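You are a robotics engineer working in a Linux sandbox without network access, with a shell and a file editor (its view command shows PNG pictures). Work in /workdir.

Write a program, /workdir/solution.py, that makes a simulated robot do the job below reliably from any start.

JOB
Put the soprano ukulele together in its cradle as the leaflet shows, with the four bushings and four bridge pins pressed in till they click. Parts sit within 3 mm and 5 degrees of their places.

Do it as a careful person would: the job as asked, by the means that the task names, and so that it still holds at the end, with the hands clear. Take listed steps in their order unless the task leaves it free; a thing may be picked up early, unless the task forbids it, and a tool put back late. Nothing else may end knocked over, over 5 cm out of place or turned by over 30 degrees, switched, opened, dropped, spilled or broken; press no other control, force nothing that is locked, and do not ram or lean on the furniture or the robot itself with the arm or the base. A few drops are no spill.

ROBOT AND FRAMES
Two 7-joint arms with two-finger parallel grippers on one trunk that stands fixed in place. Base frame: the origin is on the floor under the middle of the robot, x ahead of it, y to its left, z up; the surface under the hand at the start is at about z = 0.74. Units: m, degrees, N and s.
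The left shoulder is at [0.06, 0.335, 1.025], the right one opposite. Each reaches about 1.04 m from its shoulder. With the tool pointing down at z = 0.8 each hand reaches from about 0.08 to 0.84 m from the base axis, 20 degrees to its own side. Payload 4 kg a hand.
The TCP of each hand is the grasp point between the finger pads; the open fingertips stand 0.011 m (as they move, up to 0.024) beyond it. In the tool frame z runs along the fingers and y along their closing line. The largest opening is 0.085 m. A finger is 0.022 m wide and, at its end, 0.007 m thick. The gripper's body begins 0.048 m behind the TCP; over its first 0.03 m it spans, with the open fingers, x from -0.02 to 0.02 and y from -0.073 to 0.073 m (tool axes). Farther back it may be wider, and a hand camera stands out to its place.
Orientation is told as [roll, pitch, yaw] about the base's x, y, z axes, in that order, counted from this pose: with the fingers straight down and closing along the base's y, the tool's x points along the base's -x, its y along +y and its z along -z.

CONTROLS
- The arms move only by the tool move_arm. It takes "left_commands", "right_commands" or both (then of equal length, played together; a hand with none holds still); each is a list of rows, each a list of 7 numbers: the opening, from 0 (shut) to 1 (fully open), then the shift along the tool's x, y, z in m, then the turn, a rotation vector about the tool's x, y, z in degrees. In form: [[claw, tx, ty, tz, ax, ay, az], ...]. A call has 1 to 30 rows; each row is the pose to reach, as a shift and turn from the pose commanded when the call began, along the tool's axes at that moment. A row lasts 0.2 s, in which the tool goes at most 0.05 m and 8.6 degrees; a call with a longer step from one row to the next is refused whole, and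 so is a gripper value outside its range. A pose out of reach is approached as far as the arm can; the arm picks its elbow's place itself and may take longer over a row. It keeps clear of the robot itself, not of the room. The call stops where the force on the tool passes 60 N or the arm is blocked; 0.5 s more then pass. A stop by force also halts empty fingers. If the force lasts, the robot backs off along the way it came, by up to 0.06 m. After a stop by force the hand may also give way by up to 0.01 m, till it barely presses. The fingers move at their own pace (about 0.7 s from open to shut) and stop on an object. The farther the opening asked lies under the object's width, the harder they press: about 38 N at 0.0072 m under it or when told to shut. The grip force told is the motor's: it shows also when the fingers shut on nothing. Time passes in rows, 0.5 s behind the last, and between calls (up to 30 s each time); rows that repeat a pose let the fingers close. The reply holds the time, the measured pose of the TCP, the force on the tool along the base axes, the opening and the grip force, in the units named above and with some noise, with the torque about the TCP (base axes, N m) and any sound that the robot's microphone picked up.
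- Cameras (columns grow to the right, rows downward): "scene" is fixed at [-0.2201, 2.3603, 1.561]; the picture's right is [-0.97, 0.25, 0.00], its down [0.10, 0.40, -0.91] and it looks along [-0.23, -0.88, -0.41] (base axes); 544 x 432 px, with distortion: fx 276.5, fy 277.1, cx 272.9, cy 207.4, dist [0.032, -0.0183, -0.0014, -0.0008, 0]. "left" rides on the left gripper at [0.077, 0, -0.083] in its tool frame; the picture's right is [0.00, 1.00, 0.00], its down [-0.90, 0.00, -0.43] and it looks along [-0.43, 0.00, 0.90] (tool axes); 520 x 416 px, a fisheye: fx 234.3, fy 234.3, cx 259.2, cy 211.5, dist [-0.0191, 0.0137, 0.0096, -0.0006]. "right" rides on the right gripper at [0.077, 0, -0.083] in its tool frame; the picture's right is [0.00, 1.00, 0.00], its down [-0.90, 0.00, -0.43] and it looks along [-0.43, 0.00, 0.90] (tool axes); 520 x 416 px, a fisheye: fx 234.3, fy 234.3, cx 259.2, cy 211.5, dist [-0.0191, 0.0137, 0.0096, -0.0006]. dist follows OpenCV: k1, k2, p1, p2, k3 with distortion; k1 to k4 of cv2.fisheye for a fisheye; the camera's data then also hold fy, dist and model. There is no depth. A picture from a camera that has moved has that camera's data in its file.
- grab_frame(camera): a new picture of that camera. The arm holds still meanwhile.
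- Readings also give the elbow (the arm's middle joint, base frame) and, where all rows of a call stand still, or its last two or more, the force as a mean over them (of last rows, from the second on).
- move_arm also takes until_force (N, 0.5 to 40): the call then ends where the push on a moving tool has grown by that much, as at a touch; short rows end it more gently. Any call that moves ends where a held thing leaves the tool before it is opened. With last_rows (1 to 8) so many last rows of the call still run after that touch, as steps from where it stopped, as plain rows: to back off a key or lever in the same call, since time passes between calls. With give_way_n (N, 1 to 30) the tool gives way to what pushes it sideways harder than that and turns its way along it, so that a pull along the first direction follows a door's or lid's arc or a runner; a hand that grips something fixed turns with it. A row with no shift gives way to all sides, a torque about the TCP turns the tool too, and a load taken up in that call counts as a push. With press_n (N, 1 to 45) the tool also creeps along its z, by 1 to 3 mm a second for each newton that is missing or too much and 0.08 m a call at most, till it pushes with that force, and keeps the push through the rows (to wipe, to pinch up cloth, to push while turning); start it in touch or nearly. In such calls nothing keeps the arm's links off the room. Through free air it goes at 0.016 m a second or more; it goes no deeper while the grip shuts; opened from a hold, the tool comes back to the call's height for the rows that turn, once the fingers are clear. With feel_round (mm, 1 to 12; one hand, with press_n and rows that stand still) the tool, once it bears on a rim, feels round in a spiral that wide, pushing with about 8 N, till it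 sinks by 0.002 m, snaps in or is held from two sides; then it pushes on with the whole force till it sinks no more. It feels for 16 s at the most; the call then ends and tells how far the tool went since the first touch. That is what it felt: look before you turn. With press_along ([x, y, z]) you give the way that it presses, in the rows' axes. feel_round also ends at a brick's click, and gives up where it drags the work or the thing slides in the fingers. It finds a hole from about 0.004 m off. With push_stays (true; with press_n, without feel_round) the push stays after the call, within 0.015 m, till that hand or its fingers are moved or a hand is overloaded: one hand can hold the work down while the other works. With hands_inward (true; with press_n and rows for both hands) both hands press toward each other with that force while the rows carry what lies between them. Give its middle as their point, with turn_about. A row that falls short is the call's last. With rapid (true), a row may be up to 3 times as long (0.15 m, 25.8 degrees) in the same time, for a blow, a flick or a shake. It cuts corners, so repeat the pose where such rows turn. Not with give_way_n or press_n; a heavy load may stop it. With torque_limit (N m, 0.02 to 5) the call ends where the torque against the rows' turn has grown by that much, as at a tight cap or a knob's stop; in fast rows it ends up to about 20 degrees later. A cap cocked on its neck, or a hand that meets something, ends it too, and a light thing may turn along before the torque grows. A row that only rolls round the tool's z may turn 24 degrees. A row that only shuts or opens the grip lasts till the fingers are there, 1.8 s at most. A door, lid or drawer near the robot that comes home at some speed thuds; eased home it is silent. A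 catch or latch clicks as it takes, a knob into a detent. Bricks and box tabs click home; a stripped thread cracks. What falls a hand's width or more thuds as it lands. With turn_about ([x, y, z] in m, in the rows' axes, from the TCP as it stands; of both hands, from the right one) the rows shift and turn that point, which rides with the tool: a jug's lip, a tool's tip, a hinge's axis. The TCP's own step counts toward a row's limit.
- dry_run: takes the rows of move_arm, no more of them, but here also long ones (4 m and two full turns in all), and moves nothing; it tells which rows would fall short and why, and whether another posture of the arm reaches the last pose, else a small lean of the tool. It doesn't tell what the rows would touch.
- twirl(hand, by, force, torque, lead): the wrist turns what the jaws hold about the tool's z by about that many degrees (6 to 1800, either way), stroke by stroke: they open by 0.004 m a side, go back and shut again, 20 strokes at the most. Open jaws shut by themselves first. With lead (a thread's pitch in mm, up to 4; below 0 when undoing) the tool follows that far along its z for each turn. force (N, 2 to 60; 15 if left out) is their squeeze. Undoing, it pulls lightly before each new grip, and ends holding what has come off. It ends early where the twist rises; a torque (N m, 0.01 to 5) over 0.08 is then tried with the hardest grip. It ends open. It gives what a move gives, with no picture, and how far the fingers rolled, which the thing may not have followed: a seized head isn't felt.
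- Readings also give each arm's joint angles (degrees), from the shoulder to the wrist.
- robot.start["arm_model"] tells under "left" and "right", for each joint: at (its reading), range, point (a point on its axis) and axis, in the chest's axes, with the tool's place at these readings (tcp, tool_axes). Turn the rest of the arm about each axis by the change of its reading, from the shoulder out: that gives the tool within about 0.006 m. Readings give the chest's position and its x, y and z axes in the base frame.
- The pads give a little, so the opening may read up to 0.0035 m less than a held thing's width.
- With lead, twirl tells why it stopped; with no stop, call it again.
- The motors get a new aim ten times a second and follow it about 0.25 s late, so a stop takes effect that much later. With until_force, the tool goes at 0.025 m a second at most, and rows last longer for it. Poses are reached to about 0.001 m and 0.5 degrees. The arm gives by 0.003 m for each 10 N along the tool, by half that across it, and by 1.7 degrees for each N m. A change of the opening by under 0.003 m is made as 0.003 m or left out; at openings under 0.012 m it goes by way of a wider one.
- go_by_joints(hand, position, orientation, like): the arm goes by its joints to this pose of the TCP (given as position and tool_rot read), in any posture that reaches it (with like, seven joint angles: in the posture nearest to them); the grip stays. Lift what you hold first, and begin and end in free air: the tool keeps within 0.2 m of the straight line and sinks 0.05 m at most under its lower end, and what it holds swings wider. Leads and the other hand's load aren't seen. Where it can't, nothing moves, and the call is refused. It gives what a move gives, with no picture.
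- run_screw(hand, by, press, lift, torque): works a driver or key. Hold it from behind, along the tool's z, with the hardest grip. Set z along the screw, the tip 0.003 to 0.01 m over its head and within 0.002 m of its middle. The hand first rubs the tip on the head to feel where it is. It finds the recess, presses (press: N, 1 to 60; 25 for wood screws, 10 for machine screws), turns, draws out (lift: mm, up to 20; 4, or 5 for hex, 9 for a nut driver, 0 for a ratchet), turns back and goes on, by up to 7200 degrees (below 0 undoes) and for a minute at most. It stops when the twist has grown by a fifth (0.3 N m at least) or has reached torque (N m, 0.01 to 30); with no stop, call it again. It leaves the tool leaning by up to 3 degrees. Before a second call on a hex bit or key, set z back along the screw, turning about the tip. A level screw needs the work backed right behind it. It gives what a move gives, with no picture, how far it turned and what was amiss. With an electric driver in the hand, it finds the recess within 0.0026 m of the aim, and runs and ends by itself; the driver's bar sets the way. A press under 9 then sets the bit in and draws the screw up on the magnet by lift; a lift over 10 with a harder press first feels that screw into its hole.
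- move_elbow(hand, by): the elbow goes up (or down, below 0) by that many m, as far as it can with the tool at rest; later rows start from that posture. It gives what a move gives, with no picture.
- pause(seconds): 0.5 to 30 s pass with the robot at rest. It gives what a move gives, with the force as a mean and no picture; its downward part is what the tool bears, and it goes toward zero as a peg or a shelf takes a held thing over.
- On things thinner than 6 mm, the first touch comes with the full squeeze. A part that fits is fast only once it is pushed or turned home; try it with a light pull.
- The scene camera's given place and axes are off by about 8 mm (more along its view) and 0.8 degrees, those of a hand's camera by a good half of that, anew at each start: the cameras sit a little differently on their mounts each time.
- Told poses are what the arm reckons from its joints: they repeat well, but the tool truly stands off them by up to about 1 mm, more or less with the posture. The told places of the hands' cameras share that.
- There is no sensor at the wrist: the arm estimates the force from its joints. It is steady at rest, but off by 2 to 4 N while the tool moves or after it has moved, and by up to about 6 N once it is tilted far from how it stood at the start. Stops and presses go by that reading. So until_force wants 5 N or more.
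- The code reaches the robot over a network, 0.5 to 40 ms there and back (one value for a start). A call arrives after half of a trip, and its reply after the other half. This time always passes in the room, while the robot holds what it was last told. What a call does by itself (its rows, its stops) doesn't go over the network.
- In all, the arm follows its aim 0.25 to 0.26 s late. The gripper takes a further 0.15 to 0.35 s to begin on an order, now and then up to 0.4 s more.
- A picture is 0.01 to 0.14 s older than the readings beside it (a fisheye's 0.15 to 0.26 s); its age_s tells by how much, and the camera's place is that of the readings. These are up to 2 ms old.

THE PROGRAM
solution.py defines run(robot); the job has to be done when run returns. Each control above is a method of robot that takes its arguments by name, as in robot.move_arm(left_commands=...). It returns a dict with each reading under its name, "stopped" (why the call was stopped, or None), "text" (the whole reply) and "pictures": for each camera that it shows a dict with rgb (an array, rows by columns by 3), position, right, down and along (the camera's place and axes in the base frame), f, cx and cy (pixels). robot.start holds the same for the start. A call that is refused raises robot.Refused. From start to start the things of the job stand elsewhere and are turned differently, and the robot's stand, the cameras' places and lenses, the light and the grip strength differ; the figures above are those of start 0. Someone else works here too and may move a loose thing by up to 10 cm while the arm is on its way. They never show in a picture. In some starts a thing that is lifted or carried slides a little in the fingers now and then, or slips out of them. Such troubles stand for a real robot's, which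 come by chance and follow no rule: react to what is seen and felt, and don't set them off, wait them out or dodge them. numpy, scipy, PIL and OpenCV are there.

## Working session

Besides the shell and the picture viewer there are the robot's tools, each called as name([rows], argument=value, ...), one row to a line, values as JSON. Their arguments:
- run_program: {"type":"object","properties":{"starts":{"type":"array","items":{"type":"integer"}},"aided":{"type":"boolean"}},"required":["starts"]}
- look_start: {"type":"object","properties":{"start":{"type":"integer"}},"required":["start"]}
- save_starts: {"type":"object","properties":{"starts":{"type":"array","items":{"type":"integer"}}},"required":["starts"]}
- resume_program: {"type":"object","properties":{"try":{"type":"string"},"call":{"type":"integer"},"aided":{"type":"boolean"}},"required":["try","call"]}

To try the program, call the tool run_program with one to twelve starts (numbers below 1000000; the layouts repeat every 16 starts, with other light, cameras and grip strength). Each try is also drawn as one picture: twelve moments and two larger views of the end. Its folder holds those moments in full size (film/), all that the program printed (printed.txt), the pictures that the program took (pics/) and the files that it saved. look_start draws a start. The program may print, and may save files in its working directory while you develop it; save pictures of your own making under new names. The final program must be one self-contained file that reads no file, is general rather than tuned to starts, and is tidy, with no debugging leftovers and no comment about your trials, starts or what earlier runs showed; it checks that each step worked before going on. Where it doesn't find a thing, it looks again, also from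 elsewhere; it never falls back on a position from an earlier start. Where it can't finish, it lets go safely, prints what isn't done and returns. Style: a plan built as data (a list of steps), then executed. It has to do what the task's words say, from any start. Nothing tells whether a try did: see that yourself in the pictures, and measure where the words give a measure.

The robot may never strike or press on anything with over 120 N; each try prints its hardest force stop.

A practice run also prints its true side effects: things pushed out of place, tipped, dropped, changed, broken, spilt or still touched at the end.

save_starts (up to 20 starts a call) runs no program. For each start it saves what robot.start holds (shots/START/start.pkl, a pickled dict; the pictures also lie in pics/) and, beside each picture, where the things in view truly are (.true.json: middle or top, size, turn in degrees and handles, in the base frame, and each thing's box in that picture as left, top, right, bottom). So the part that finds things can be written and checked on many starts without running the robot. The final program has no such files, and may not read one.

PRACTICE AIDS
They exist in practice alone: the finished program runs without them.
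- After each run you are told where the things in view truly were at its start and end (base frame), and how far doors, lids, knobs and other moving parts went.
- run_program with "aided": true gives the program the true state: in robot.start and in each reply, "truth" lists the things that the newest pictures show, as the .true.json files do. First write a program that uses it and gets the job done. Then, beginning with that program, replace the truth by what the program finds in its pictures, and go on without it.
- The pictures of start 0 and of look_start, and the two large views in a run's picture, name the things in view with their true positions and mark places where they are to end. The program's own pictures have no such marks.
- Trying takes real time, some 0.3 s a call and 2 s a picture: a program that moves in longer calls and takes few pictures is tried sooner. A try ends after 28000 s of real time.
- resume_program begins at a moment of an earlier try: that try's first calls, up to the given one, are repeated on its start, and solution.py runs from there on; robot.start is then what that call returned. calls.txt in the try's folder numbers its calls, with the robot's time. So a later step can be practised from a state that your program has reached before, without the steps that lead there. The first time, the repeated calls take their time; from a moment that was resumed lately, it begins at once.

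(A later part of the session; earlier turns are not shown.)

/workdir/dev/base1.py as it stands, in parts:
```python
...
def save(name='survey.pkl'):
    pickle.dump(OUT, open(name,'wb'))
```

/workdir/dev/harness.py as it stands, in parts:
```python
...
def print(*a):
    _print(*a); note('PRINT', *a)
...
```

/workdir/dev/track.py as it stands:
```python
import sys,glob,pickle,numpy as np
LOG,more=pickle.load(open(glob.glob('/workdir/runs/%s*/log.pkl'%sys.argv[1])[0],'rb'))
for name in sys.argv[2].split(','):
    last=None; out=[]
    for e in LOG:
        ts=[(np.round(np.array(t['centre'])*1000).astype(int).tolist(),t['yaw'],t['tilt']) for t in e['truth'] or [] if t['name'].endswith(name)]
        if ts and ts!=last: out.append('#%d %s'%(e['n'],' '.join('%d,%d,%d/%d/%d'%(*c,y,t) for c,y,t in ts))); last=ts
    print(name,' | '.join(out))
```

```bash
cd /workdir && for s in 4 8; do echo "=== $s"; awk '/==== step 16/{f=1} f' runs/032_start$s/notes.txt | cut -c1-200 | head -70; done
```

```text
=== 4
 336  447.8 ==== step 16 fit pin 1 real 262
 339  454.8 examine pin [ 0.2  -0.23  0.88 -0.02  0.5   0.06] [0.74] #70
 343  461.9 floor 0.31 [-1.9  0.3  9.1]
 345  464.5 grip 7.20 -0.82
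 350  473.0 hold pin [  3.29   0.17   0.02   0.   -12.16  -3.95] [0.68] #71
 352  474.6 hold pin [ 0.46  0.06 -0.    0.   -4.4   0.53] [0.81] #72
 355  477.5 hold pin [ 0.45 -0.04  0.   -0.   -3.78  0.58] [0.68] #73
 355  477.5 base bridge [-0.42  0.24 -1.7   0.02  0.01  0.07] [0.74 0.8  0.88] #73
 357  481.5 lowered 0 0 6.83 [-0.5  3.9  2.4] [ 6.81 -0.05 -0.64  0.01  0.22  0.05]
 366  492.5 base bridge [-0.04  0.05 -1.32 -0.01 -0.    0.01] [0.84 0.73] #75
 369  498.0 touch 5.66 0.00 [0.1 1.6 0.8]
 370  503.6    > heard: snap
 370  503.6 pushed 26 -0.34 0.00 [-0.4  2.4  3.2] 33.90 True
 372  505.7 ==== step 17 fit pin 2 real 301
 376  516.4 examine pin [-0.21 -0.14 -0.06 -0.03  0.22  0.03] [0.92] #76
 380  522.9 floor 0.09 [-0.2  0.   1.5]
 382  525.4 grip 6.80 -0.60
 387  538.2 hold pin [  3.38   0.4    0.02  -0.   -22.98  -3.55] [0.53] #77
 389  539.8 hold pin [ 0.63 -0.06 -0.   -0.   -2.58  0.09] [0.73] #78
 392  542.8 hold pin [ 0.64 -0.05 -0.   -0.   -2.58  0.05] [0.69] #79
 392  542.8 base bridge [-0.55 -0.14 -1.77  0.01  0.01 -0.06] [0.82 0.8  0.24] #79
 394  546.8 lowered 0 0 7.01 [-1.6  3.5  4.5] [ 6.95 -0.58 -1.08  0.    0.37  0.07]
 403  558.2 base bridge [ 0.35  0.06 -1.18 -0.    0.    0.05] [0.78 0.7 ] #81
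 406  563.2 touch 5.72 0.00 [0.  0.6 1.6]
 407  569.0    > heard: snap
 407  569.0 pushed 26 -0.48 0.00 [-2.   1.3  2.9] 33.50 True
 409  571.0 ==== step 18 fit pin 3 real 343
 412  577.1 examine pin [ 0.42 -0.24  0.82 -0.01  0.05  0.01] [0.9] #82
 415  582.1 PRINT The pin: something is in the way of the fingers.
 415  582.1 TROUBLE [-111.11  294.6   -39.57   -6.12 -179.49    0.14]
 428  614.0 examine pin [-0. -0.  0. -0. -0. -0.] [0.] #85
 428  614.0 PRINT The pin: it is not where it was seen.
 428  614.0 TROUBLE [   1.45 -193.94   34.88 -130.59 -123.59    0.04]
 440  636.9 examine pin [ 0.56 -0.03  0.56  0.01 -0.68 -0.08] [0.97] #88
 443  641.8 PRINT The pin: something is in the way of the fingers.
 443  641.8 TROUBLE [-111.01  294.6   -40.67    6.13  179.89    0.16]
 455  666.2 examine pin [0.61 0.   0.31 0.01 0.36 0.05] [0.9] #91
 459  672.5 floor 0.18 [-1.3 -0.2  8.2]
 461  674.8 grip 25.20 -0.63
 471  690.1 examine pin [-0.56 -0.08 -0.83 -0.03 -0.31 -0.04] [0.92] #92
 475  696.5 floor 0.36 [-0.2  0.2  1.9]
 477  698.7 grip 7.20 0.30
 482  707.2 hold pin [ -0.42   0.36  -0.01   0.   -27.14  -4.87] [0.49] #93
 484  708.8 hold pin [-0.32 -0.01 -0.01 -0.   -4.71 -0.1 ] [0.75] #94
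 487  711.7 hold pin [-0.43  0.01 -0.01 -0.   -3.82 -0.55] [0.63] #95
 487  711.7 base bridge [ 0.2  -0.44 -2.08  0.    0.   -0.4 ] [0.92 0.82 0.88] #95
 489  715.5 lowered 0 0 10.26 [-1.8  3.8 -2. ] [10.24  0.06 -0.73 -0.1   0.23  0.31]
 492  718.3 hold pin [-0.38  0.06 -0.01  0.   11.85 -0.12] [0.73] #96
 494  719.9 hold pin [-0.28  0.01 -0.01  0.   11.18  0.04] [0.84] #97
 497  722.8 hold pin [-0.33 -0.04 -0.    0.    9.87 -1.44] [0.52] #98
 497  722.8 base bridge [2.59 0.26 0.26 0.   0.   0.09] [0.1  0.06 0.34] #98
 497  722.8 PRINT The pin: the bridge is not where it was.
 497  722.8 TROUBLE [-16.71 128.22  49.2  109.29 -59.64  78.71]
 508  740.1 examine pin [-0.4   0.12 -0.28  0.01 -0.85 -0.26] [0.61] #99
 512  746.4 floor -2.57 [0.3 0.7 1.3]
 514  748.8 grip 6.80 -0.25
 519  756.8 hold pin [-3.53  0.09 -0.04 -0.   -6.39  0.46] [0.83] #100
 521  758.4 hold pin [-3.57  0.04 -0.04  0.   -6.21  0.24] [0.83] #101
 524  761.3 hold pin [-3.56  0.02 -0.04 -0.   -6.56  0.1 ] [0.88] #102
 524  761.3 base bridge [-1.54 -2.1   0.3   0.    0.   -0.09] [0.08 0.05 0.11] #102
 524  761.3 PRINT The pin: the bridge is not where it was.
 524  761.3 TROUBLE [-17.83 130.75  46.54  93.5  -51.06  91.37]
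 535  778.7 examine pin [ 0.43 -0.01 -0.13  0.   -3.89 -0.04] [0.18] #103
 535  778.7 PRINT The pin: it is not where it was seen.
 535  778.7 TROUBLE [-163.04  181.52    1.59 -154.82   84.94    8.77]
 548  806.9 examine pin [-0.3  -0.05 -0.02  0.01 -3.32 -0.41] [0.9] #106
 552  813.2 floor -0.56 [-0.8  0.5  1.4]
 554  815.5 grip 7.20 -0.50
 559  828.3 hold pin [ -0.59   0.2   -0.     0.   -11.11  -5.26] [0.53] #107
 561  829.9 hold pin [-0.52 -0.01 -0.01 -0.   -8.58 -0.81] [0.86] #108
=== 8
 365  505.5 ==== step 16 fit pin 1 real 295
 368  510.7 examine pin [-1.   -0.04  0.35  0.   -1.97 -0.24] [0.03] #71
 368  510.7 PRINT The pin: it is not where it was seen.
 368  510.7 TROUBLE [-128.76  342.45   -8.21 -175.76   37.85   -0.03]
 380  530.7 examine pin [-0.03  0.09 -0.74 -0.01  8.23  1.  ] [0.19] #74
 380  530.7 PRINT The pin: it is not where it was seen.
 380  530.7 TROUBLE [-100.28  -75.95   -9.03   36.2  -175.97    0.2 ]
 392  557.0 examine pin [ 0.37 -0.14  0.38 -0.   -0.56 -0.07] [0.91] #77
 396  563.3 floor -1.57 [ 0.  -0.4 -0.1]
 398  566.0 grip 7.10 0.19
 403  575.0 hold pin [ 3.78 -0.2   0.02 -0.   -6.62  3.76] [0.46] #78
 405  576.6 hold pin [ 0.32 -0.07 -0.    0.   -5.03  0.08] [0.74] #79
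 408  579.5 hold pin [ 0.32 -0.15 -0.    0.   -4.32 -0.16] [0.64] #80
 408  579.5 base bridge [-0.06 -0.55 -0.12  0.01 -0.   -0.09] [0.62 0.8  0.7 ] #80
 410  583.5 lowered 0 0 6.43 [ 1.3 -1.2 -0.7] [ 6.43 -0.3  -0.14  0.09 -0.1   0.  ]
 419  594.7 base bridge [ 0.11 -0.34 -0.67  0.   -0.    0.02] [0.84 0.76] #82
 422  600.4 touch 5.72 0.00 [-0.7 -1.  -0.4]
 423  606.3    > heard: snap
 423  606.3 pushed 26 -0.78 0.00 [-2.2 -1.2  2.5] 34.90 True
 425  608.4 ==== step 17 fit pin 2 real 352
 428  613.3 examine pin [-0.26 -0.13 -0.11 -0.02 -0.74 -0.09] [0.77] #83
 432  619.5 floor -1.74 [ 1.1 -0.4  1.6]
 434  622.1 grip 6.80 -0.80
 439  631.7 hold pin [  3.2   -0.08   0.02   0.   -20.57   4.71] [0.45] #84
 441  633.3 hold pin [ 0.66 -0.19  0.    0.   -2.87 -0.44] [0.68] #85
 444  636.2 hold pin [ 0.7   0.03 -0.    0.   -2.52 -0.37] [0.74] #86
 444  636.2 base bridge [-0.02 -0.69 -0.52  0.02  0.02 -0.01] [0.68 0.8  0.81] #86
 446  639.9 lowered 0 0 10.47 [ 1.8 -1.6 -2.7] [10.38 -0.43 -1.6  -0.21 -0.07  0.15]
 449  642.7 hold pin [ 1.06 -0.08  0.   -0.    8.97 -1.09] [0.74] #87
 451  644.2 hold pin [ 0.88 -0.07  0.   -0.    9.19 -0.89] [0.8] #88
 454  647.1 hold pin [ 0.71 -0.05  0.    0.   -3.82 -0.49] [0.52] #89
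 454  647.1 base bridge [-7.04  0.61  0.77  0.01 -0.   -0.11] [0.07 0.19 0.79] #89
 454  647.1 PRINT The pin: the bridge is not where it was.
 454  647.1 TROUBLE [ -0.72 127.15  49.71 107.53 -59.08  81.37]
 465  665.2 examine pin [ 2.85  0.04 -0.56  0.01  1.26  0.06] [0.34] #90
 465  665.2 PRINT The pin: it is not where it was seen.
 465  665.2 TROUBLE [-161.45  177.66   -2.44 -157.04   83.83    5.52]
 478  695.1 examine pin [ 0.16 -0.3   0.67 -0.01 -0.23 -0.02] [0.89] #93
 482  701.5 floor -2.35 [ 0.9 -3.4 -1.4]
 484  703.7 grip 25.20 -0.68
 495  724.4 examine pin [ 0.49  0.03 -0.86 -0.    0.42  0.05] [0.95] #94
 499  730.9 floor 0.01 [-1.8 -2.   5.3]
 501  733.4 grip 6.80 -0.81
 506  741.8 hold pin [ 1.11 -0.2   0.01  0.   -6.73  4.96] [0.48] #95
 508  743.4 hold pin [ 1.07 -0.1   0.    0.   -5.03 -0.67] [0.64] #96
 511  746.3 hold pin [  1.14  -0.25   0.    -0.   -12.38   4.87] [0.38] #97
 511  746.3 base bridge [-7.62 -0.96 -0.02  0.    0.   -0.06] [0.13 0.16 0.19] #97
 511  746.3 PRINT The pin: the bridge is not where it was.
 511  746.3 TROUBLE [ -2.06 128.79  44.84  94.63 -52.1   91.78]
 522  765.6 examine pin [ 1.5  -0.24 -1.88 -0.01  2.07 -0.19] [0.45] #98
 526  772.0 floor 0.10 [ 1.3 -2.5  3.2]
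 528  774.4 grip 10.40 3.20
 538  787.9 examine pin [-0.97  0.19  2.06 -0.    0.29 -0.03] [0.14] #99
 538  787.9 PRINT The pin: it is not where it was seen.
 538  787.9 TROUBLE [-162.89  177.08   14.22 -149.92   86.09   16.91]
 550  806.8 examine pin [ 0.73 -0.18  0.39 -0.02  1.77  0.22] [0.88] #102
 553  812.1 PRINT The pin: something is in the way of the fingers.
 553  812.1 TROUBLE [-134.6   117.01  -40.06   56.7  -170.8     0.35]
 565  834.4 examine pin [-0.09 -0.16  0.12 -0.01 -2.68 -0.33] [0.83] #105
 569  841.0 floor -2.17 [ 0.1 -1.6 -0.8]
 571  843.3 grip 6.80 0.39
 576  853.0 hold pin [ -1.07   0.26  -0.02  -0.   -25.76  -5.35] [0.5] #106
 578  854.5 hold pin [-1.03 -0.07 -0.01  0.   -5.3  -0.86] [0.74] #107
 581  857.4 hold pin [ -1.12   0.22  -0.02   0.   -23.35  -5.42] [0.54] #108
 581  857.4 base bridge [-7.41 -0.42  0.21  0.    0.   -0.02] [0.06 0.18 0.18] #108
 581  857.4 PRINT The pin: the bridge is not where it was.
 581  857.4 TROUBLE [ -1.76 129.4   45.65  94.86 -52.01  91.94]
 592  879.2 examine pin [ 0.37 -0.27  1.05 -0.01  1.37  0.17] [0.82] #109
 596  885.4 floor -1.29 [-1.1  0.5  2.6]
 598  887.8 grip 25.20 -0.93
```

```bash
cd /workdir && for s in 9 11 6 10; do echo "=== $s"; awk '/==== step 16/{f=1} f' runs/032_start$s/notes.txt | grep -v "hold pin\|heard\|examine.*\[0.[789]" | cut -c1-170 | head -44; done
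```

```text
=== 9
 338  456.0 ==== step 16 fit pin 1 real 263
 345  467.7 floor -1.69 [-0.9 -1.   2. ]
 347  470.2 grip 7.30 -0.81
 357  483.3 base bridge [-0.2  -0.    0.06  0.01  0.01  0.22] [0.73 0.83 0.47] #73
 359  486.1 lowered 0 0 17.32 [-1.2  0.   0.6] [17.24  0.25 -1.69  0.04  0.21  0.34]
 367  493.1 base bridge [ 0.12 -0.28 -0.    0.    0.   -0.  ] [0.74 0.82 0.41] #76
 369  496.5 lowered 0 0 11.68 [ 0.3 -0.9  0.3] [11.57 -0.31 -1.63  0.02 -0.28  0.  ]
 377  503.6 base bridge [ 0.54 -1.63  0.35  0.    0.01  0.16] [0.18 0.13 0.06] #79
 377  503.6 PRINT The pin: the bridge is not where it was.
 377  503.6 TROUBLE [  8.99 124.56  50.25 110.49 -60.15  79.42]
 388  522.6 examine pin [ 0.43 -0.18  0.78  0.02 -0.05 -0.02] [0.35] #80
 388  522.6 PRINT The pin: it is not where it was seen.
 388  522.6 TROUBLE [-164.63  180.34  -14.37  154.17  -81.61   13.4 ]
 405  557.3 floor 0.98 [-0.5 -2.1 -0.6]
 407  559.7 grip 6.80 -0.51
 417  576.3 base bridge [-0.14 -2.05  0.71 -0.   -0.    0.03] [0.16 0.08 0.06] #86
 417  576.3 PRINT The pin: the bridge is not where it was.
 417  576.3 TROUBLE [  7.49 127.61  45.5   96.1  -51.47  91.2 ]
 432  600.5 floor -2.95 [ 0.1 -0.2  0.9]
 434  602.9 grip 0.00 2.95
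 434  602.9 PRINT The pin: the fingers closed on nothing.
 434  602.9 TROUBLE [-127.58  129.17  -36.35  155.51  -87.6     4.07]
 450  631.4 floor -0.58 [ 0.1 -0.2  0.2]
 452  634.1 grip 7.30 -0.11
 462  649.4 base bridge [ 0.08 -1.55  0.9  -0.   -0.    0.11] [0.18 0.05 0.01] #93
 462  649.4 PRINT The pin: the bridge is not where it was.
 462  649.4 TROUBLE [  6.9  127.45  45.43  95.86 -50.55  91.13]
 477  676.5 floor 0.10 [ 0.4 -1.4 -0.3]
 479  678.9 grip 6.80 -0.16
 489  691.6 base bridge [ 0.36 -1.85  0.95 -0.    0.    0.1 ] [0.17 0.11 0.06] #97
 489  691.6 PRINT The pin: the bridge is not where it was.
 489  691.6 TROUBLE [  6.89 128.34  44.44  90.73 -49.06  95.29]
 504  716.8 floor 2.27 [-0.6 -0.2 -0.6]
 506  719.5 grip 6.80 -0.49
 516  732.2 base bridge [-0.4  -2.84  0.95 -0.   -0.01 -0.1 ] [0.17 0.06 0.06] #101
 516  732.2 PRINT The pin: the bridge is not where it was.
 516  732.2 TROUBLE [  7.22 128.4   40.82  87.97 -46.98  96.78]
 531  759.8 floor 0.45 [-0.6 -1.6  0.9]
 533  762.6 grip 0.00 -0.30
 533  762.6 PRINT The pin: the fingers closed on nothing.
 533  762.6 TROUBLE [-37.65 315.35 -42.35 167.26  66.42  -0.15]
 542  776.6 Traceback (most recent call last):
  File "solution.py", line 1700, in dev_run
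    action(work, *arguments)
=== 11
 398  537.7 ==== step 16 fit pin 1 real 314
 405  550.2 floor -0.08 [-3.3 -0.9  8.7]
 407  552.5 grip 7.00 -1.01
 417  565.6 base bridge [-0.91 -0.95 -0.8   0.03  0.01  0.12] [0.49 0.81 0.5 ] #86
 419  569.6 lowered 0 0 6.79 [-2.1  2.2  4.2] [ 6.72  0.15 -1.03  0.15 -0.05  0.15]
 428  582.1 base bridge [ 0.96  0.15 -1.93 -0.    0.02 -0.27] [0.82 0.51] #88
 431  587.2 touch 6.01 0.00 [ 0.4 -0.7  1.6]
 432  592.7 pushed 26 0.21 0.00 [-3.2 -1.8  4.5] 18.40 True
 434  594.8 ==== step 17 fit pin 2 real 348
 441  606.7 floor -0.76 [-1.3 -2.1  4.6]
 443  609.0 grip 25.00 -0.84
 457  631.1 floor 0.23 [-3.   0.   8.4]
 459  633.5 grip 6.60 -0.68
 461  637.5 PRINT The pin: it slipped out of the fingers.
 461  637.5 TROUBLE [ -58.55  176.82   80.07 -159.56   82.72    0.48]
 476  662.8 floor -0.90 [-2.4 -1.8  2.9]
 478  665.2 grip 6.60 -0.25
 488  679.5 examine pin [ 1.98 -0.07  0.59 -0.01 -4.47 -0.54] [0.1] #94
 488  679.5 PRINT The pin: it is not where it was seen.
 488  679.5 TROUBLE [-103.33  282.2    -9.98  -54.24  171.35   -0.27]
 504  708.2 floor -0.47 [-1.9 -0.9  3.4]
 506  710.6 grip 7.00 -0.31
 516  726.4 base bridge [-0.65 -0.5  -0.7   0.02  0.    0.04] [0.47 0.79 0.59] #100
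 518  729.5 lowered 0 0 15.67 [-2.  -0.6  0.5] [15.67  0.29 -0.37 -0.15 -0.13 -0.04]
 526  736.5 base bridge [-0.17  0.23 -0.23  0.01  0.01 -0.01] [0.82 0.79 0.6 ] #103
 528  740.5 lowered 0 0 6.15 [-0.1  1.3  3.6] [ 6.12  0.   -0.71 -0.04 -0.    0.21]
 537  751.6 base bridge [ 0.19  0.52 -1.65  0.    0.   -0.34] [0.81 0.78] #105
 540  757.2 touch 5.93 0.00 [-0.3 -1.9  2.4]
 541  762.9 pushed 26 -0.17 0.00 [-0.3 -1.8  5.1] 26.20 True
 543  764.9 ==== step 18 fit pin 3 real 443
 550  777.6 floor -1.28 [-0.2 -1.4  4.8]
 552  780.1 grip 25.40 -1.13
 566  801.9 floor -0.05 [-1.9 -0.6  2. ]
 568  804.2 grip 6.60 0.30
 578  820.3 base bridge [-0.03 -0.93 -0.51  0.02  0.01 -0.23] [0.57 0.84 0.92] #110
 580  824.4 lowered 0 0 6.19 [-2.2  2.7  1.6] [ 6.18 -0.07 -0.44 -0.2   0.04 -0.34]
 589  835.5 base bridge [-0.11  1.24 -2.25 -0.01 -0.01  0.44] [0.76 0.71] #112
 592  841.2 touch 6.62 0.00 [-2.4 -1.4  3.1]
 593  846.9 pushed 26 0.52 0.00 [-1.9 -0.4  5.4] 27.50 True
 595  849.0 ==== step 19 fit pin 4 real 492
 602  863.4 floor -0.24 [-2.  -0.1  7.2]
 604  865.8 grip 7.00 -0.40
 615  888.3 examine pin [-2.73  0.36 -2.75 -0.01  0.55  0.07] [0.18] #114
 615  888.3 PRINT The pin: it is not where it was seen.
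=== 6
 394  518.7 ==== step 16 fit pin 1 real 301
 401  531.0 floor -0.17 [-1.2  0.   8.1]
 403  533.3 grip 6.70 -0.70
 413  545.8 base bridge [-0.83 -0.12 -0.87  0.01 -0.   -0.09] [0.73 0.79 0.35] #78
 415  549.7 lowered 0 0 6.71 [1.  2.3 4.6] [ 6.67  0.13 -0.73  0.11  0.33  0.  ]
 424  561.0 base bridge [ 0.31 -0.16 -0.32 -0.    0.01  0.47] [0.84 0.74] #80
 427  566.5 touch 5.86 0.00 [0.6 0.9 0.6]
 428  571.3 pushed 26 5.26 0.00 [-0.3  0.3  3.1] 28.80 False
 430  578.1 pushed 33 -1.04 0.00 [-3.5  1.9 32.6] 29.60 True
 432  580.1 ==== step 17 fit pin 2 real 342
 439  591.3 floor -0.72 [-0.7  0.2  7.9]
 441  593.7 grip 6.70 -0.58
 451  606.3 base bridge [-0.62 -0.43 -0.79 -0.   -0.02 -0.6 ] [0.8  0.81 0.28] #84
 453  609.3 lowered 0 0 16.83 [1.7 3.1 0.9] [16.77  0.78 -1.49 -0.17  0.03 -0.04]
 461  616.2 base bridge [-0.13  0.27 -0.59 -0.   -0.01 -0.23] [0.83 0.79 0.25] #87
 463  619.4 lowered 0 0 16.30 [ 0.7  3.  -1.4] [16.27  0.27 -0.92 -0.25 -0.05  0.08]
 471  626.3 base bridge [-0.02 -0.21 -0.43  0.01  0.    0.16] [0.83 0.81 0.07] #90
 473  630.2 lowered 0 1.20 7.03 [0.9 3.4 3.4] [ 7.01 -0.36 -0.52 -0.1   0.06 -0.04]
 482  641.2 base bridge [ 0.69  0.24 -0.1  -0.02 -0.02  0.39] [0.81 0.73] #92
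 485  646.8 touch 5.14 0.00 [0.1 0.2 0.8]
 486  651.7 pushed 26 4.44 0.00 [-0.1  0.2  2.9] 29.90 False
 488  658.3 pushed 33 -1.16 0.00 [-3.4  2.8 30.6] 29.40 True
 490  660.3 ==== step 18 fit pin 3 real 405
 497  673.9 floor -0.71 [-0.6  0.2  5.2]
 499  676.5 grip 6.70 -0.77
 513  695.5 floor 0.12 [-0.9 -0.6  1.8]
 515  697.9 grip 6.70 -0.14
 525  711.9 base bridge [-0.86 -0.11 -0.6  -0.   -0.01 -0.42] [0.81 0.81 0.71] #97
 527  715.9 lowered 0 0 6.11 [1.8 3.3 3.2] [ 6.1  -0.34 -0.37 -0.17  0.07  0.14]
 536  726.9 base bridge [ 1.49 -0.44  0.08  0.01  0.    0.28] [0.76 0.73] #99
 539  732.5 touch 4.66 0.00 [0.3 0.1 2. ]
 540  738.0 pushed 26 -0.34 0.00 [-1.3  1.   3.5] 30.30 True
 542  740.0 ==== step 19 fit pin 4 real 454
 549  754.9 floor -0.58 [-0.6 -0.5  4.9]
 551  757.4 grip 24.80 -1.13
 566  784.5 floor -0.16 [-1.9 -0.6  9.1]
 568  787.1 grip 6.70 -0.59
 578  801.9 base bridge [-0.72 -0.3  -0.98 -0.01 -0.02 -0.44] [0.94 0.79 0.84] #104
 580  804.9 lowered 0 0 17.00 [ 1.4  3.7 -0.8] [17.02 -0.25 -0.1  -0.02  0.22  0.25]
 588  811.8 base bridge [-0.07  0.48 -0.49  0.01  0.02  0.  ] [0.79 0.76 0.64] #107
 590  814.7 lowered 0 0 13.48 [ 1.7  3.  -0.8] [13.5  -0.72 -0.54  0.09  0.14 -0.25]
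 598  821.8 base bridge [ 0.32 -0.62 -0.64  0.01  0.01 -0.18] [0.85 0.81 0.76] #110
 599  823.2    > the left upper arm leant on something, up to 19 N
 600  823.2 base bridge [ 0.02 -0.18 -0.73  0.01  0.01 -0.11] [0.89 0.8  0.73] #111
=== 10
 603  842.5 ==== step 16 fit pin 1 real 479
 610  855.9 floor 0.36 [-2.  -0.5  1.4]
 612  858.3 grip 6.70 0.09
 622  871.7 base bridge [-0.58 -0.03  0.02  0.   -0.01 -0.27] [0.73 0.82 0.5 ] #102
 624  875.6 lowered 0 0 6.61 [-0.5  4.2 -1.4] [ 6.6  -0.53 -0.39  0.32  0.18  0.16]
 633  886.5 base bridge [ 0.16 -0.53 -0.19 -0.04  0.01 -0.12] [0.85 0.75] #104
 636  892.2 touch 5.77 0.00 [-0.3  0.1  0.1]
 637  896.9 pushed 26 4.17 0.00 [-1.5  0.3  2.3] 28.20 False
 639  903.5 pushed 33 -1.33 0.00 [-4.6  1.5 30.3] 29.10 True
 641  905.6 ==== step 17 fit pin 2 real 516
 648  919.6 floor -0.21 [-3.7  0.3  7.5]
 650  921.8 grip 6.70 -0.41
 660  937.8 base bridge [-0.26 -0.05  0.44 -0.   -0.02 -0.42] [0.61 0.8  0.49] #108
 662  940.9 lowered 0 0 15.88 [-0.5  3.9 -4.7] [15.83 -0.26 -1.32 -0.05  0.06 -0.03]
 670  947.8 base bridge [0.18 0.28 0.42 0.02 0.01 0.1 ] [0.82 0.82 0.88] #111
 672  951.8 lowered 0 0 6.71 [-0.2  4.4 -0.8] [ 6.65 -0.6  -0.94  0.27  0.03  0.02]
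 681  962.6 base bridge [ 0.11 -0.56 -0.34 -0.04  0.02  0.23] [0.8  0.74] #113
 684  967.8 touch 5.32 0.00 [-1.4 -0.1  0. ]
 685  972.3 pushed 26 4.32 0.00 [-1.7  0.   2.3] 29.10 False
 687  978.9 pushed 33 -1.48 0.00 [-5.3  0.9 30.3] 28.40 True
 689  981.0 ==== step 18 fit pin 3 real 569
 696  992.1 floor -0.02 [-2.9  0.5  5.9]
 698  994.5 grip 25.20 -0.61
 712 1016.4 floor -0.10 [-4.1  0.5  8. ]
 714 1018.9 grip 7.00 -0.80
 724 1032.2 base bridge [ 0.02 -0.04  0.19  0.01 -0.01 -0.28] [0.77 0.8  0.82] #118
 726 1036.2 lowered 0 0 6.18 [ 1.3  3.4 -2. ] [ 6.16 -0.24 -0.69  0.14  0.09  0.01]
 735 1048.7 base bridge [ 0.62  0.18 -0.8  -0.03 -0.    0.04] [0.79 0.74] #120
 738 1054.3 touch 5.77 0.00 [-1.8 -0.3  1.3]
 739 1059.7 pushed 26 0.07 0.00 [-3.6 -1.   2.4] 28.80 True
 741 1061.8 ==== step 19 fit pin 4 real 618
 748 1072.7 floor 0.20 [-3.8  0.9  3.2]
 750 1075.2 grip 6.70 -0.77
 764 1094.7 floor 0.46 [-2.5 -0.6  5.5]
 766 1096.9 grip 6.70 -0.71
 776 1110.3 base bridge [-0.08  0.74  0.41  0.01 -0.   -0.48] [0.77 0.79 0.73] #125
 778 1113.3 lowered 0 0 16.21 [ 0.6  2.3 -5.1] [16.15  0.77 -1.41  0.06  0.49  0.1 ]
 786 1120.3 base bridge [ 0.14  0.25  0.66  0.   -0.01 -0.27] [0.94 0.82 0.77] #128
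 788 1124.3 lowered 0 0 6.56 [ 0.1  2.3 -1.6] [ 6.54 -0.34 -0.58  0.03  0.05 -0.05]
 797 1134.9 base bridge [-0.67 -1.15 -0.66  0.02  0.02  0.81] [0.75 0.67] #130
 800 1140.0 touch 4.94 0.00 [-1.1  0.3 -0.2]
 801 1145.3 pushed 26 -0.26 0.00 [-2.5  0.1  1.3] 29.30 True
 803 1147.4 ==== step 20 check the bridge, the saddle and the pins real 673
 810 1155.2 base bridge [ 0.85  0.08  0.45  0.   -0.02  0.1 ] [0.67 0.63] #132
```

```bash
cd /workdir && grep -H "leant\|rammed\|struck" runs/0[23]*/notes.txt | cut -c1-160 | head -30; grep -n "^ *59[0-9] \|^ *60[0-5] " runs/032_start6/trace.txt | cut -c1-190; awk '/==== step 19/{f=1} f' runs/032_start6/notes.txt | cut -c1-200 | sed -n 14,40p; cat runs/032_start6/printed.txt | tail -5; ls runs/032_start6 runs/032_start6/film
```

```text
runs/032_start6/notes.txt: 599  823.2    > the left upper arm leant on something, up to 19 N
runs/032_start6/notes.txt: 601  824.6    > the left upper arm leant on something, up to 19 N
runs/032_start6/notes.txt: 603  826.1    > the left upper arm leant on something, up to 47 N hardest press of base, trunk or arm so far: 47 N
runs/032_start6/notes.txt: 604  828.0    > the left upper arm leant on something, up to 83 N hardest press of base, trunk or arm so far: 83 N
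runs/032_start6/notes.txt: 605  828.7    > the left upper arm leant on something, up to 9 N hardest press of base, trunk or arm so far: 83 N
runs/032_start6/notes.txt: 618  840.6    > the left upper arm leant on something, up to 24 N hardest press of base, trunk or arm so far: 83 N
482: 590  814.7 move_ l rows 10 open 0.0 {'until_force': 6} | pos [551.7 139.  838.9] rot [173.3  88.1 -63.5] gap 6.7 grip 39 F [ 1.7  3.  -0.8]
483: 591  815.6 move_ l rows 2 open 0.0 {'until_force': 8} | pos [551.9 137.4 845.1] rot [173.6  88.1 -63.2] gap 6.7 grip 39 F [ 1.8  3.1 -1.6]
484: 592  817.4 move_ l rows 6 open 0.0  | pos [488.4 180.2 849.4] rot [178.   88.4 -59.1] gap 6.7 grip 40 F [ 0.5  1.9 -1. ]
485: 594  818.9 move_ l rows 5 open 0.0  | pos [538.7 213.4 850. ] rot [177.2  88.4 -59.9] gap 6.7 grip 40 F [ 1.2  2.1 -1.6]
486: 596  820.2 move_ l rows 4 open 0.0  | pos [551.5 138.1 857.1] rot [-174.1   87.8  -51. ] gap 6.7 grip 39 F [ 0.   4.  -0.7]
487: 597  821.8 move_ l rows 5 open 0.0 {'until_force': 8} | pos [551.5 137.9 850.8] rot [-173.6   87.8  -50.5] gap 6.7 grip 39 F [ 0.9  3.7 -0.3]
488: 599  823.2 move_ l rows 4 open 0.0 {'until_force': 8} | pos [552.8 138.5 849.6] rot [-138.4   85.   -16. ] gap 6.7 grip 39 F [ 0.4  3.8 -0.7]
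489: 601  824.6 move_ l rows 4 open 0.0 {'until_force': 8} | pos [552.  137.3 850.3] rot [169.7  87.7 -67.4] gap 6.7 grip 39 F [ 0.6  3.7 -1.1]
490: 603  826.1 move_ l rows 4 open 0.0  | pos [552.4 139.5 844. ] rot [-130.1   84.7   -7.9] gap 6.7 grip 40 F [ 1.6  2.9 -0.9]
491: 604  828.0 move_ l rows 11 open 0.0 {'until_force': 6} | pos [552.2 140.9 841.7] rot [-124.1   84.2   -2. ] gap 6.7 grip 40 F [ 0.9  2.8 -1.5]
492: 605  828.7 move_ l rows 1 open 0.0 {'until_force': 8} | pos [552.5 140.9 843.1] rot [-124.7   84.3   -2.7] gap 6.7 grip 39 F [ 1.2  3.  -2.1]
 585  808.9 hold pin [ 0.86 -0.06 -0.   -0.   -8.72 -0.17] [0.72] #106
 588  811.8 hold pin [ 0.89 -0.    0.    0.   -8.6  -0.06] [0.66] #107
 588  811.8 base bridge [-0.07  0.48 -0.49  0.01  0.02  0.  ] [0.79 0.76 0.64] #107
 590  814.7 lowered 0 0 13.48 [ 1.7  3.  -0.8] [13.5  -0.72 -0.54  0.09  0.14 -0.25]
 593  817.4 hold pin [ 0.95  0.35  0.01  0.   -0.97 -3.39] [0.69] #108
 595  818.9 hold pin [ 0.89  0.    0.   -0.   -9.05 -0.04] [0.65] #109
 598  821.8 hold pin [  0.92   0.41   0.     0.   -10.86  -2.86] [0.53] #110
 598  821.8 base bridge [ 0.32 -0.62 -0.64  0.01  0.01 -0.18] [0.85 0.81 0.76] #110
 599  823.2    > the left upper arm leant on something, up to 19 N
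 600  823.2 hold pin [ 0.96 -0.03  0.   -0.   -9.02  0.01] [0.59] #111
 600  823.2 base bridge [ 0.02 -0.18 -0.73  0.01  0.01 -0.11] [0.89 0.8  0.73] #111
 601  824.6    > the left upper arm leant on something, up to 19 N
 602  824.6 hold pin [  0.91   0.39   0.    -0.   -10.74  -3.12] [0.55] #112
 602  824.6 base bridge [ 0.06  0.28 -0.61  0.01  0.01 -0.1 ] [0.87 0.8  0.73] #112
 603  826.1    > the left upper arm leant on something, up to 47 N hardest press of base, trunk or arm so far: 47 N
 604  828.0    > the left upper arm leant on something, up to 83 N hardest press of base, trunk or arm so far: 83 N
 604  828.0 lowered 0 1.20 17.16 [ 0.9  2.8 -1.5] [17.12 -2.34 -0.28 -0.51 -0.6   1.67]
 605  828.7    > the left upper arm leant on something, up to 9 N hardest press of base, trunk or arm so far: 83 N
 606  830.4    > hardest press of base, trunk or arm so far: 83 N
 607  830.4 hold pin [ 1.11  0.34  0.01 -0.   -0.84 -4.01] [0.62] #113
 608  832.0    > hardest press of base, trunk or arm so far: 83 N
 609  832.0 hold pin [ 0.96 -0.07  0.   -0.   -9.07 -0.25] [0.54] #114
 610  833.4    > hardest press of base, trunk or arm so far: 83 N
 611  834.9    > hardest press of base, trunk or arm so far: 83 N
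 612  834.9 hold pin [ 0.96  0.41  0.   -0.   -9.61 -2.78] [0.65] #115
 612  834.9 base bridge [ 0.53  0.55 -0.43  0.01  0.01 -0.48] [0.87 0.81 0.72] #115
 613  836.3    > hardest press of base, trunk or arm so far: 83 N
The pin: the fingers closed on nothing.
step 22 ", line 1487, in inspect
    raise Lost("it does not show in its place")
<run_path>.Lost: it does not show in its place

runs/032_start6:
calls.txt
film
film.png
log.pkl
notes.txt
pics
printed.txt
solution.py
state_06.pkl
state_07.pkl
state_08.pkl
state_09.pkl
state_10.pkl
state_11.pkl
state_12.pkl
state_13.pkl
state_14.pkl
state_15.pkl
state_16.pkl
state_17.pkl
state_18.pkl
state_19.pkl
state_20.pkl
state_21.pkl
state_22.pkl
trace.txt

runs/032_start6/film:
00_0s.png
01_40s.png
02_86s.png
03_122s.png
04_177s.png
05_247s.png
06_340s.png
07_466s.png
08_643s.png
09_754s.png
10_886s.png
11_988s.png
```

```bash
cd /workdir && python3 -c "
from PIL import Image
import glob
fs=['runs/032_start6/film/09_754s.png','runs/032_start6/film/08_643s.png']
ims=[Image.open(f) for f in fs]; print([i.size for i in ims])
W=sum(i.size[0] for i in ims); o=Image.new('RGB',(W,ims[0].size[1])); x=0
for i in ims: o.paste(i,(x,0)); x+=i.size[0]
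o.thumbnail((1600,1600)); o.save('v/a.png')"; sed -n 595,606p runs/032_start6/calls.txt | cut -c1-200
```

```text
[(640, 400), (640, 400)]
595 818.9 s grab_frame
596 820.2 s move_arm
597 821.8 s move_arm
598 821.8 s grab_frame
599 823.2 s move_arm
600 823.2 s grab_frame
601 824.6 s move_arm
602 824.6 s grab_frame
603 826.1 s move_arm
604 828.0 s move_arm
605 828.7 s move_arm
606 830.4 s move_arm
```

View /workdir/v/a.png

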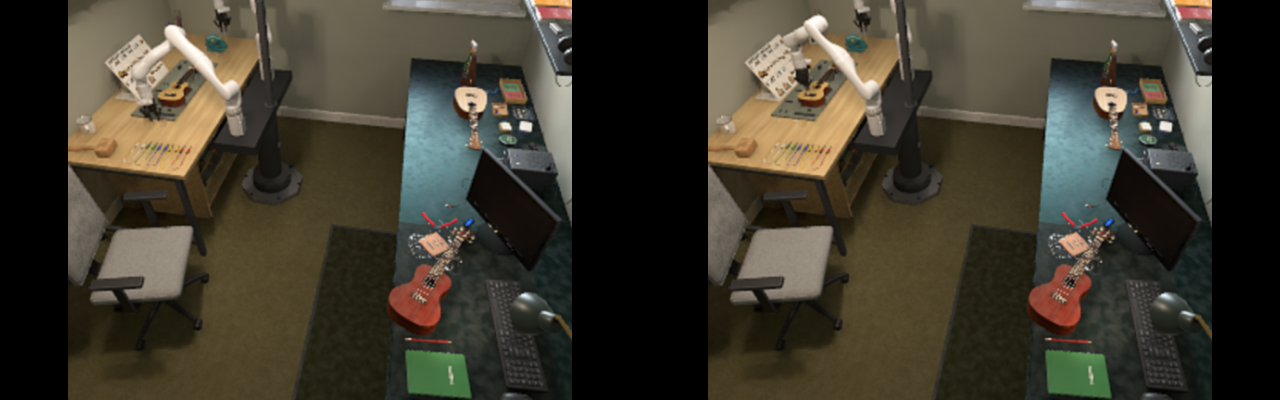

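```bash
cd /workdir && cp solution.py /tmp/sol_dev_backup.py && cat > solution.py <<'E'
import numpy as np, pickle
from PIL import Image
def run(robot):
    r = robot.pause(seconds=0.5)
    print({k: r[k] for k in r if k.startswith('left_')})
    g = robot.grab_frame(camera='scene')
    Image.fromarray(np.uint8(g['pictures']['scene']['rgb'])).save('scene_now.png')
    print(robot.start.keys())
E
```

```text
(no output)
```

resume_program(try="032_start6", call=603, aided=true)

```text
start 6: the program ran to its end; ended at 827 s after 2 calls; force stops 0; side effects: kit pin is still touched; picture: runs/033_start6/film.png
truly, at the start (base frame, m): ukulele neck middle [0.728, -0.225, 0.779], turned -90.0 degrees; fretboard middle [0.735, 0.071, 0.765], turned -90.0 degrees; bone nut middle [0.725, -0.415, 0.766], turned -90.0 degrees; bridge middle [0.72, 0.25, 0.765], turned -90.0 degrees; bone saddle middle [0.56, 0.21, 0.766], turned -90.0 degrees; bridge pin middle [0.463, 0.205, 0.743], turned 139.0 degrees; bridge pin middle [0.444, 0.234, 0.743], turned -148.0 degrees; tuner bushing middle [0.53, -0.38, 0.764], turned -90.0 degrees; tuner bushing middle [0.56, -0.425, 0.764], turned -90.0 degrees; tuner bushing middle [0.59, -0.38, 0.764], turned -90.0 degrees; tuner bushing middle [0.62, -0.425, 0.764], turned -90.0 degrees; soprano ukulele body middle [0.583, 0.055, 0.784], turned -90.0 degrees; ukulele workboard middle [0.635, -0.08, 0.767], turned -90.0 degrees
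truly, at the end (base frame, m): ukulele neck middle [0.585, -0.192, 0.794], turned -90.0 degrees; fretboard middle [0.584, -0.13, 0.81], turned -90.0 degrees; bone nut middle [0.586, -0.239, 0.81], turned -90.0 degrees; bridge middle [0.583, 0.116, 0.812], turned -90.0 degrees; bone saddle middle [0.583, 0.109, 0.816], turned -89.0 degrees; tuner bushing middle [0.601, -0.271, 0.808], turned -89.0 degrees; tuner bushing middle [0.569, -0.272, 0.808], turned -89.0 degrees; tuner bushing middle [0.601, -0.306, 0.808], turned -90.0 degrees; tuner bushing middle [0.569, -0.307, 0.808], turned -91.0 degrees; soprano ukulele body middle [0.583, 0.053, 0.784], turned -90.0 degrees; ukulele workboard middle [0.635, -0.08, 0.767], turned -90.0 degrees; teal t-shirt middle [0.608, -0.73, 0.772], its own corners (two of the hem, then the upper outer ends) [[0.529, -0.735, 0.741], [0.601, -0.726, 0.741], [0.658, -0.829, 0.741], [0.554, -0.654, 0.741]], the middle of its top edge [0.692, -0.753, 0.745], 20% lying open; ukulele leaflet middle [0.903, -0.082, 0.873], turned -91.0 degrees; green plug middle [0.525, 0.563, 0.747], turned 166.0 degrees; white plug middle [0.555, 0.571, 0.745], turned 121.0 degrees; white plug middle [0.595, 0.571, 0.745], turned 165.0 degrees
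{'left_position': [0.5524, 0.1394, 0.8441], 'left_tool_rot': [-130.2, 84.7, -8.0], 'left_ft_force': [1.7, 2.9, -0.9], 'left_mean force': [1.63, 2.88, -0.83], 'left_wrist_torque': [-0.07, -0.2, -0.68], 'left_finger_gap': 0.0067, 'left_grip_force': 38.6, 'left_joint angles': [-64.3, 122.3, -75.5, 116.2, 17.2, 2.8, 111.7], 'left_elbow': [0.207, 0.658, 0.805]}
dict_keys(['stopped', 'text', 't', 'left_position', 'left_tool_rot', 'left_ft_force', 'left_mean force', 'left_wrist_torque', 'left_finger_gap', 'left_grip_force', 'left_joint angles', 'left_elbow', 'right_position', 'right_tool_rot', 'right_ft_force', 'right_mean force', 'right_wrist_torque', 'right_finger_gap', 'right_grip_force', 'right_joint angles', 'right_elbow', "left joints allow a turn about the tool's z of", 'the left upper arm leant on something, up to 47 N', 'chest position', 'chest axes', 'hardest press of base, trunk or arm so far', 'truth', 'pictures', 'arm_model'])
```

```bash
cd /workdir && cat > dev/pecks.py <<'E'
import sys,glob,re
from collections import defaultdict
D=defaultdict(list)
for pat in sys.argv[1].split(','):
  for f in sorted(glob.glob('/workdir/runs/%s*/notes.txt'%pat)):
    step=None; cur=[]
    for l in list(open(f))+['0 0 ==== step 99 x real']:
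        if '==== step' in l:
            if cur: D[step].append(f.split('/')[-2].replace('_start','s')+' '+' '.join(cur))
            step=re.sub(r'\d','',l.split('step')[1].split('real')[0]).replace('fit','').replace('the','').strip(); cur=[]
        elif ' lowered ' in l:
            w=l.split('lowered')[1].split('[')[0].split(); cur.append('(%s)%.1f'%(','.join('%g'%round(float(a),1) for a in w[:-1]),float(w[-1])))
        elif 'PRINT' in l: cur.append('!'+l.split(':')[-1].strip()[:14].replace(' ','_'))
for k,v in D.items():
    if len(sys.argv)>2 and k not in sys.argv[2].split(','): continue
    print('==',k)
    easy=[x for x in v if len(x.split())==2]
    print('  first try:',len(easy),' '.join(x.split(')')[-1] for x in easy))
    for x in v:
        if x not in easy: print('  ',x[:330])
E
python3 dev/pecks.py 029,032 neck,fretboard,nut,bushing,bridge,saddle; python3 dev/track.py 032_start7 bushing | cut -c1-1800
```

```text
== neck
  first try: 10 -0.2 -0.1 0.1 0.2 0.0 0.0 -0.3 0.5 -0.5 0.4
   032s10 (0,0)23.4 (1.1,0)23.6 (-1.1,0)23.6 (0.6,0.9)23.6 (-0.6,-0.9)23.6 (-0.6,0.9)23.9 (0.6,-0.9)25.6 (0,0)26.1 (1.1,0)25.9 (-1.1,0)23.9 (0.6,0.9)23.9 (-0.6,-0.9)23.6 (-0.6,0.9)23.9 (0.6,-0.9)25.9 (0,0)23.6 (1.1,0)23.7 (-1.1,0)23.5 (0.6,0.9)23.9 (-0.6,-0.9)23.3 (-0.6,0.9)23.9 (0.6,-0.9)23.3 !it_does_not_go !it_is_not_wher (0,0)-
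   032s5 !there_is_no_ro !there_is_no_ro !there_is_no_ro !there_is_no_ro !there_is_no_ro !there_is_no_ro !there_is_no_ro !there_is_no_ro
== fretboard
  first try: 8 0.3 0.3 0.6 -0.4 3.5 2.0 0.6 0.5
   029s1 ()2.2 !the_left_hand_ ()1.0 !the_left_hand_ ()0.1 !the_left_hand_ ()0.9 !the_left_hand_ ()5.9 !the_left_hand_ ()5.4 !the_left_hand_ ()0.8 !the_left_hand_ ()0.7 !the_left_hand_
   032s10 !it_is_not_wher (0,0)0.3
   032s11 (0,0)-0.0 !it_does_not_si (0,0)0.1
== nut
  first try: 6 7.8 2.5 1.3 1.6 1.4 1.7
   029s0 !it_slipped_out !it_slipped_out !there_is_no_ro !there_is_no_ro !there_is_no_ro !there_is_no_ro !there_is_no_ro !there_is_no_ro
   029s2 !the_fingers_cl ()4.2 !it_does_not_si ()3.8
   032s6 (0,0)3.7 (0,0.8)8.0 (0,-0.8)3.7 (0,1.6)7.8 (0,-1.6)3.8 (0,0)2.3
   032s7 (0,0)7.3 (0,0.8)7.6 (0,-0.8)0.4
== bushing
  first try: 24 1.9 1.5 1.2 2.3 2.1 1.8 2.3 2.2 1.6 1.7 2.0 1.8 2.0 1.8 2.5 1.6 1.7 1.5 1.3 2.0 2.2 1.8 1.9 1.4
   029s2 ()1.5 !it_does_not_cl ()2.0 !it_does_not_cl ()2.4 !it_does_not_cl ()2.5 !it_does_not_cl ()2.3 !it_does_not_cl ()2.2 !it_does_not_cl ()2.2 !it_does_not_cl ()2.3 !it_does_not_cl
   032s10 (0,0)14.5 (1.1,0)14.7 (-1.1,0)1.7
   032s10 (0,0)13.9 (1.1,0)13.6 (-1.1,0)1.5
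   032s6 (0,0)13.9 (1.1,0)13.7 (-1.1,0)1.4
   032s6 (0,0)15.1 (1.1,0)14.7 (-1.1,0)1.9
   032s6 (0,0)14.1 (1.1,0)14.3 (-1.1,0)1.9
   032s7 !it_slipped_out (0,0)0.9
   032s7 (0,0)1.8 !it_does_not_cl !the_fingers_cl !the_fingers_cl !the_fingers_cl !the_fingers_cl !the_fingers_cl !the_fingers_cl !the_fingers_cl
   032s8 (0,0)13.6 (1.1,0)13.5 (-1.1,0)1.4
== bridge
  first try: 7 0.1 -0.5 -0.4 0.1 -0.2 -0.1 -0.0
== saddle
  first try: 5 0.3 0.1 0.3 -0.2 0.0
   032s10 (0,0)4.7 (0,0.8)4.7 (0,-0.8)4.5 (0,1.6)4.6 (0,-1.6)4.5 (0,0)5.2 (0,0.8)5.2 (0,-0.8)5.2 (0,1.6)5.2 (0,-1.6)5.0 !it_does_not_go (0,0)4.8 (0,0.8)4.9 (0,-0.8)4.9 (0,1.6)5.1 (0,-1.6)5.0 (0,0)5.0 (0,0.8)4.9 (0,-0.8)5.0 (0,1.6)5.1 (0,-1.6)5.0 !it_does_not_go (0,0)0.2
   032s6 (0,0)4.9 (0,0.8)5.0 (0,-0.8)0.6
bushing #0 640,-280,764/-90/0 670,-325,764/-90/0 | #2 580,-280,764/-90/0 640,-280,764/-90/0 | #3 580,-280,764/-90/0 | #4 580,-280,764/-90/0 610,-325,764/-90/0 640,-280,764/-90/0 670,-325,764/-90/0 | #22 580,-280,764/-90/0 | #28 580,-280,764/-90/0 610,-325,764/-90/0 670,-325,764/-90/0 | #29 610,-325,764/-90/0 640,-280,764/-90/0 670,-325,764/-90/0 | #30 580,-280,764/-90/0 610,-325,764/-90/0 640,-280,764/-90/0 670,-325,764/-90/0 | #37 591,-170,846/-90/0 610,-325,764/-90/0 640,-280,764/-90/0 670,-325,764/-90/0 | #38 651,-170,830/-90/0 610,-325,764/-90/0 640,-280,764/-90/0 670,-325,764/-90/0 | #39 651,-170,810/-90/0 610,-325,764/-90/0 640,-280,764/-90/0 670,-325,764/-90/0 | #41 650,-170,808/-90/0 610,-325,764/-90/0 640,-280,764/-90/0 670,-325,764/-90/0 | #43 650,-170,808/-90/0 502,-130,743/111/180 640,-280,764/-90/0 670,-325,764/-90/0 | #46 650,-170,808/-90/0 640,-280,764/-90/0 670,-325,764/-90/0 | #47 650,-170,808/-90/0 502,-130,743/111/180 558,-170,844/-90/0 670,-325,764/-90/0 | #48 650,-170,808/-90/0 620,-170,830/-90/0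 670,-325,764/-90/0 | #49 650,-170,808/-90/0 502,-130,743/111/180 619,-170,810/-90/0 670,-325,764/-90/0 | #51 651,-170,808/-89/0 502,-130,743/111/180 619,-170,808/-90/0 670,-325,764/-90/0 | #52 651,-170,808/-89/0 619,-170,808/-90/0 670,-325,764/-90/0 | #53 651,-170,808/-89/0 502,-130,743/111/180 619,-170,808/-90/0 591,-206,845/-89/0 | #54 651,-170,808/-89/0 619,-170,808/-90/0 652,-205,830/-89/0 | #55 651,-170,808/-89/0 502,-130,743/111/180 619,-170,808/-90/0 651,-205,810/-90/0 | #57 502,-130,743/111/180 | #58 502,-130,743/111/180 619,-170,808/-90/0 | #59 651,-170,808/-89/0 560,-207,843/112/180 619,-170,808/-90/0 651,-205,808/-89/0 | #60 651,-170,808/-89/0 619,-206,827/112/180 619,-170,808/-90/0 651,-205,808/-89/0 | #61 651,-171,808/-89/0 619,-206,808/112/180
```

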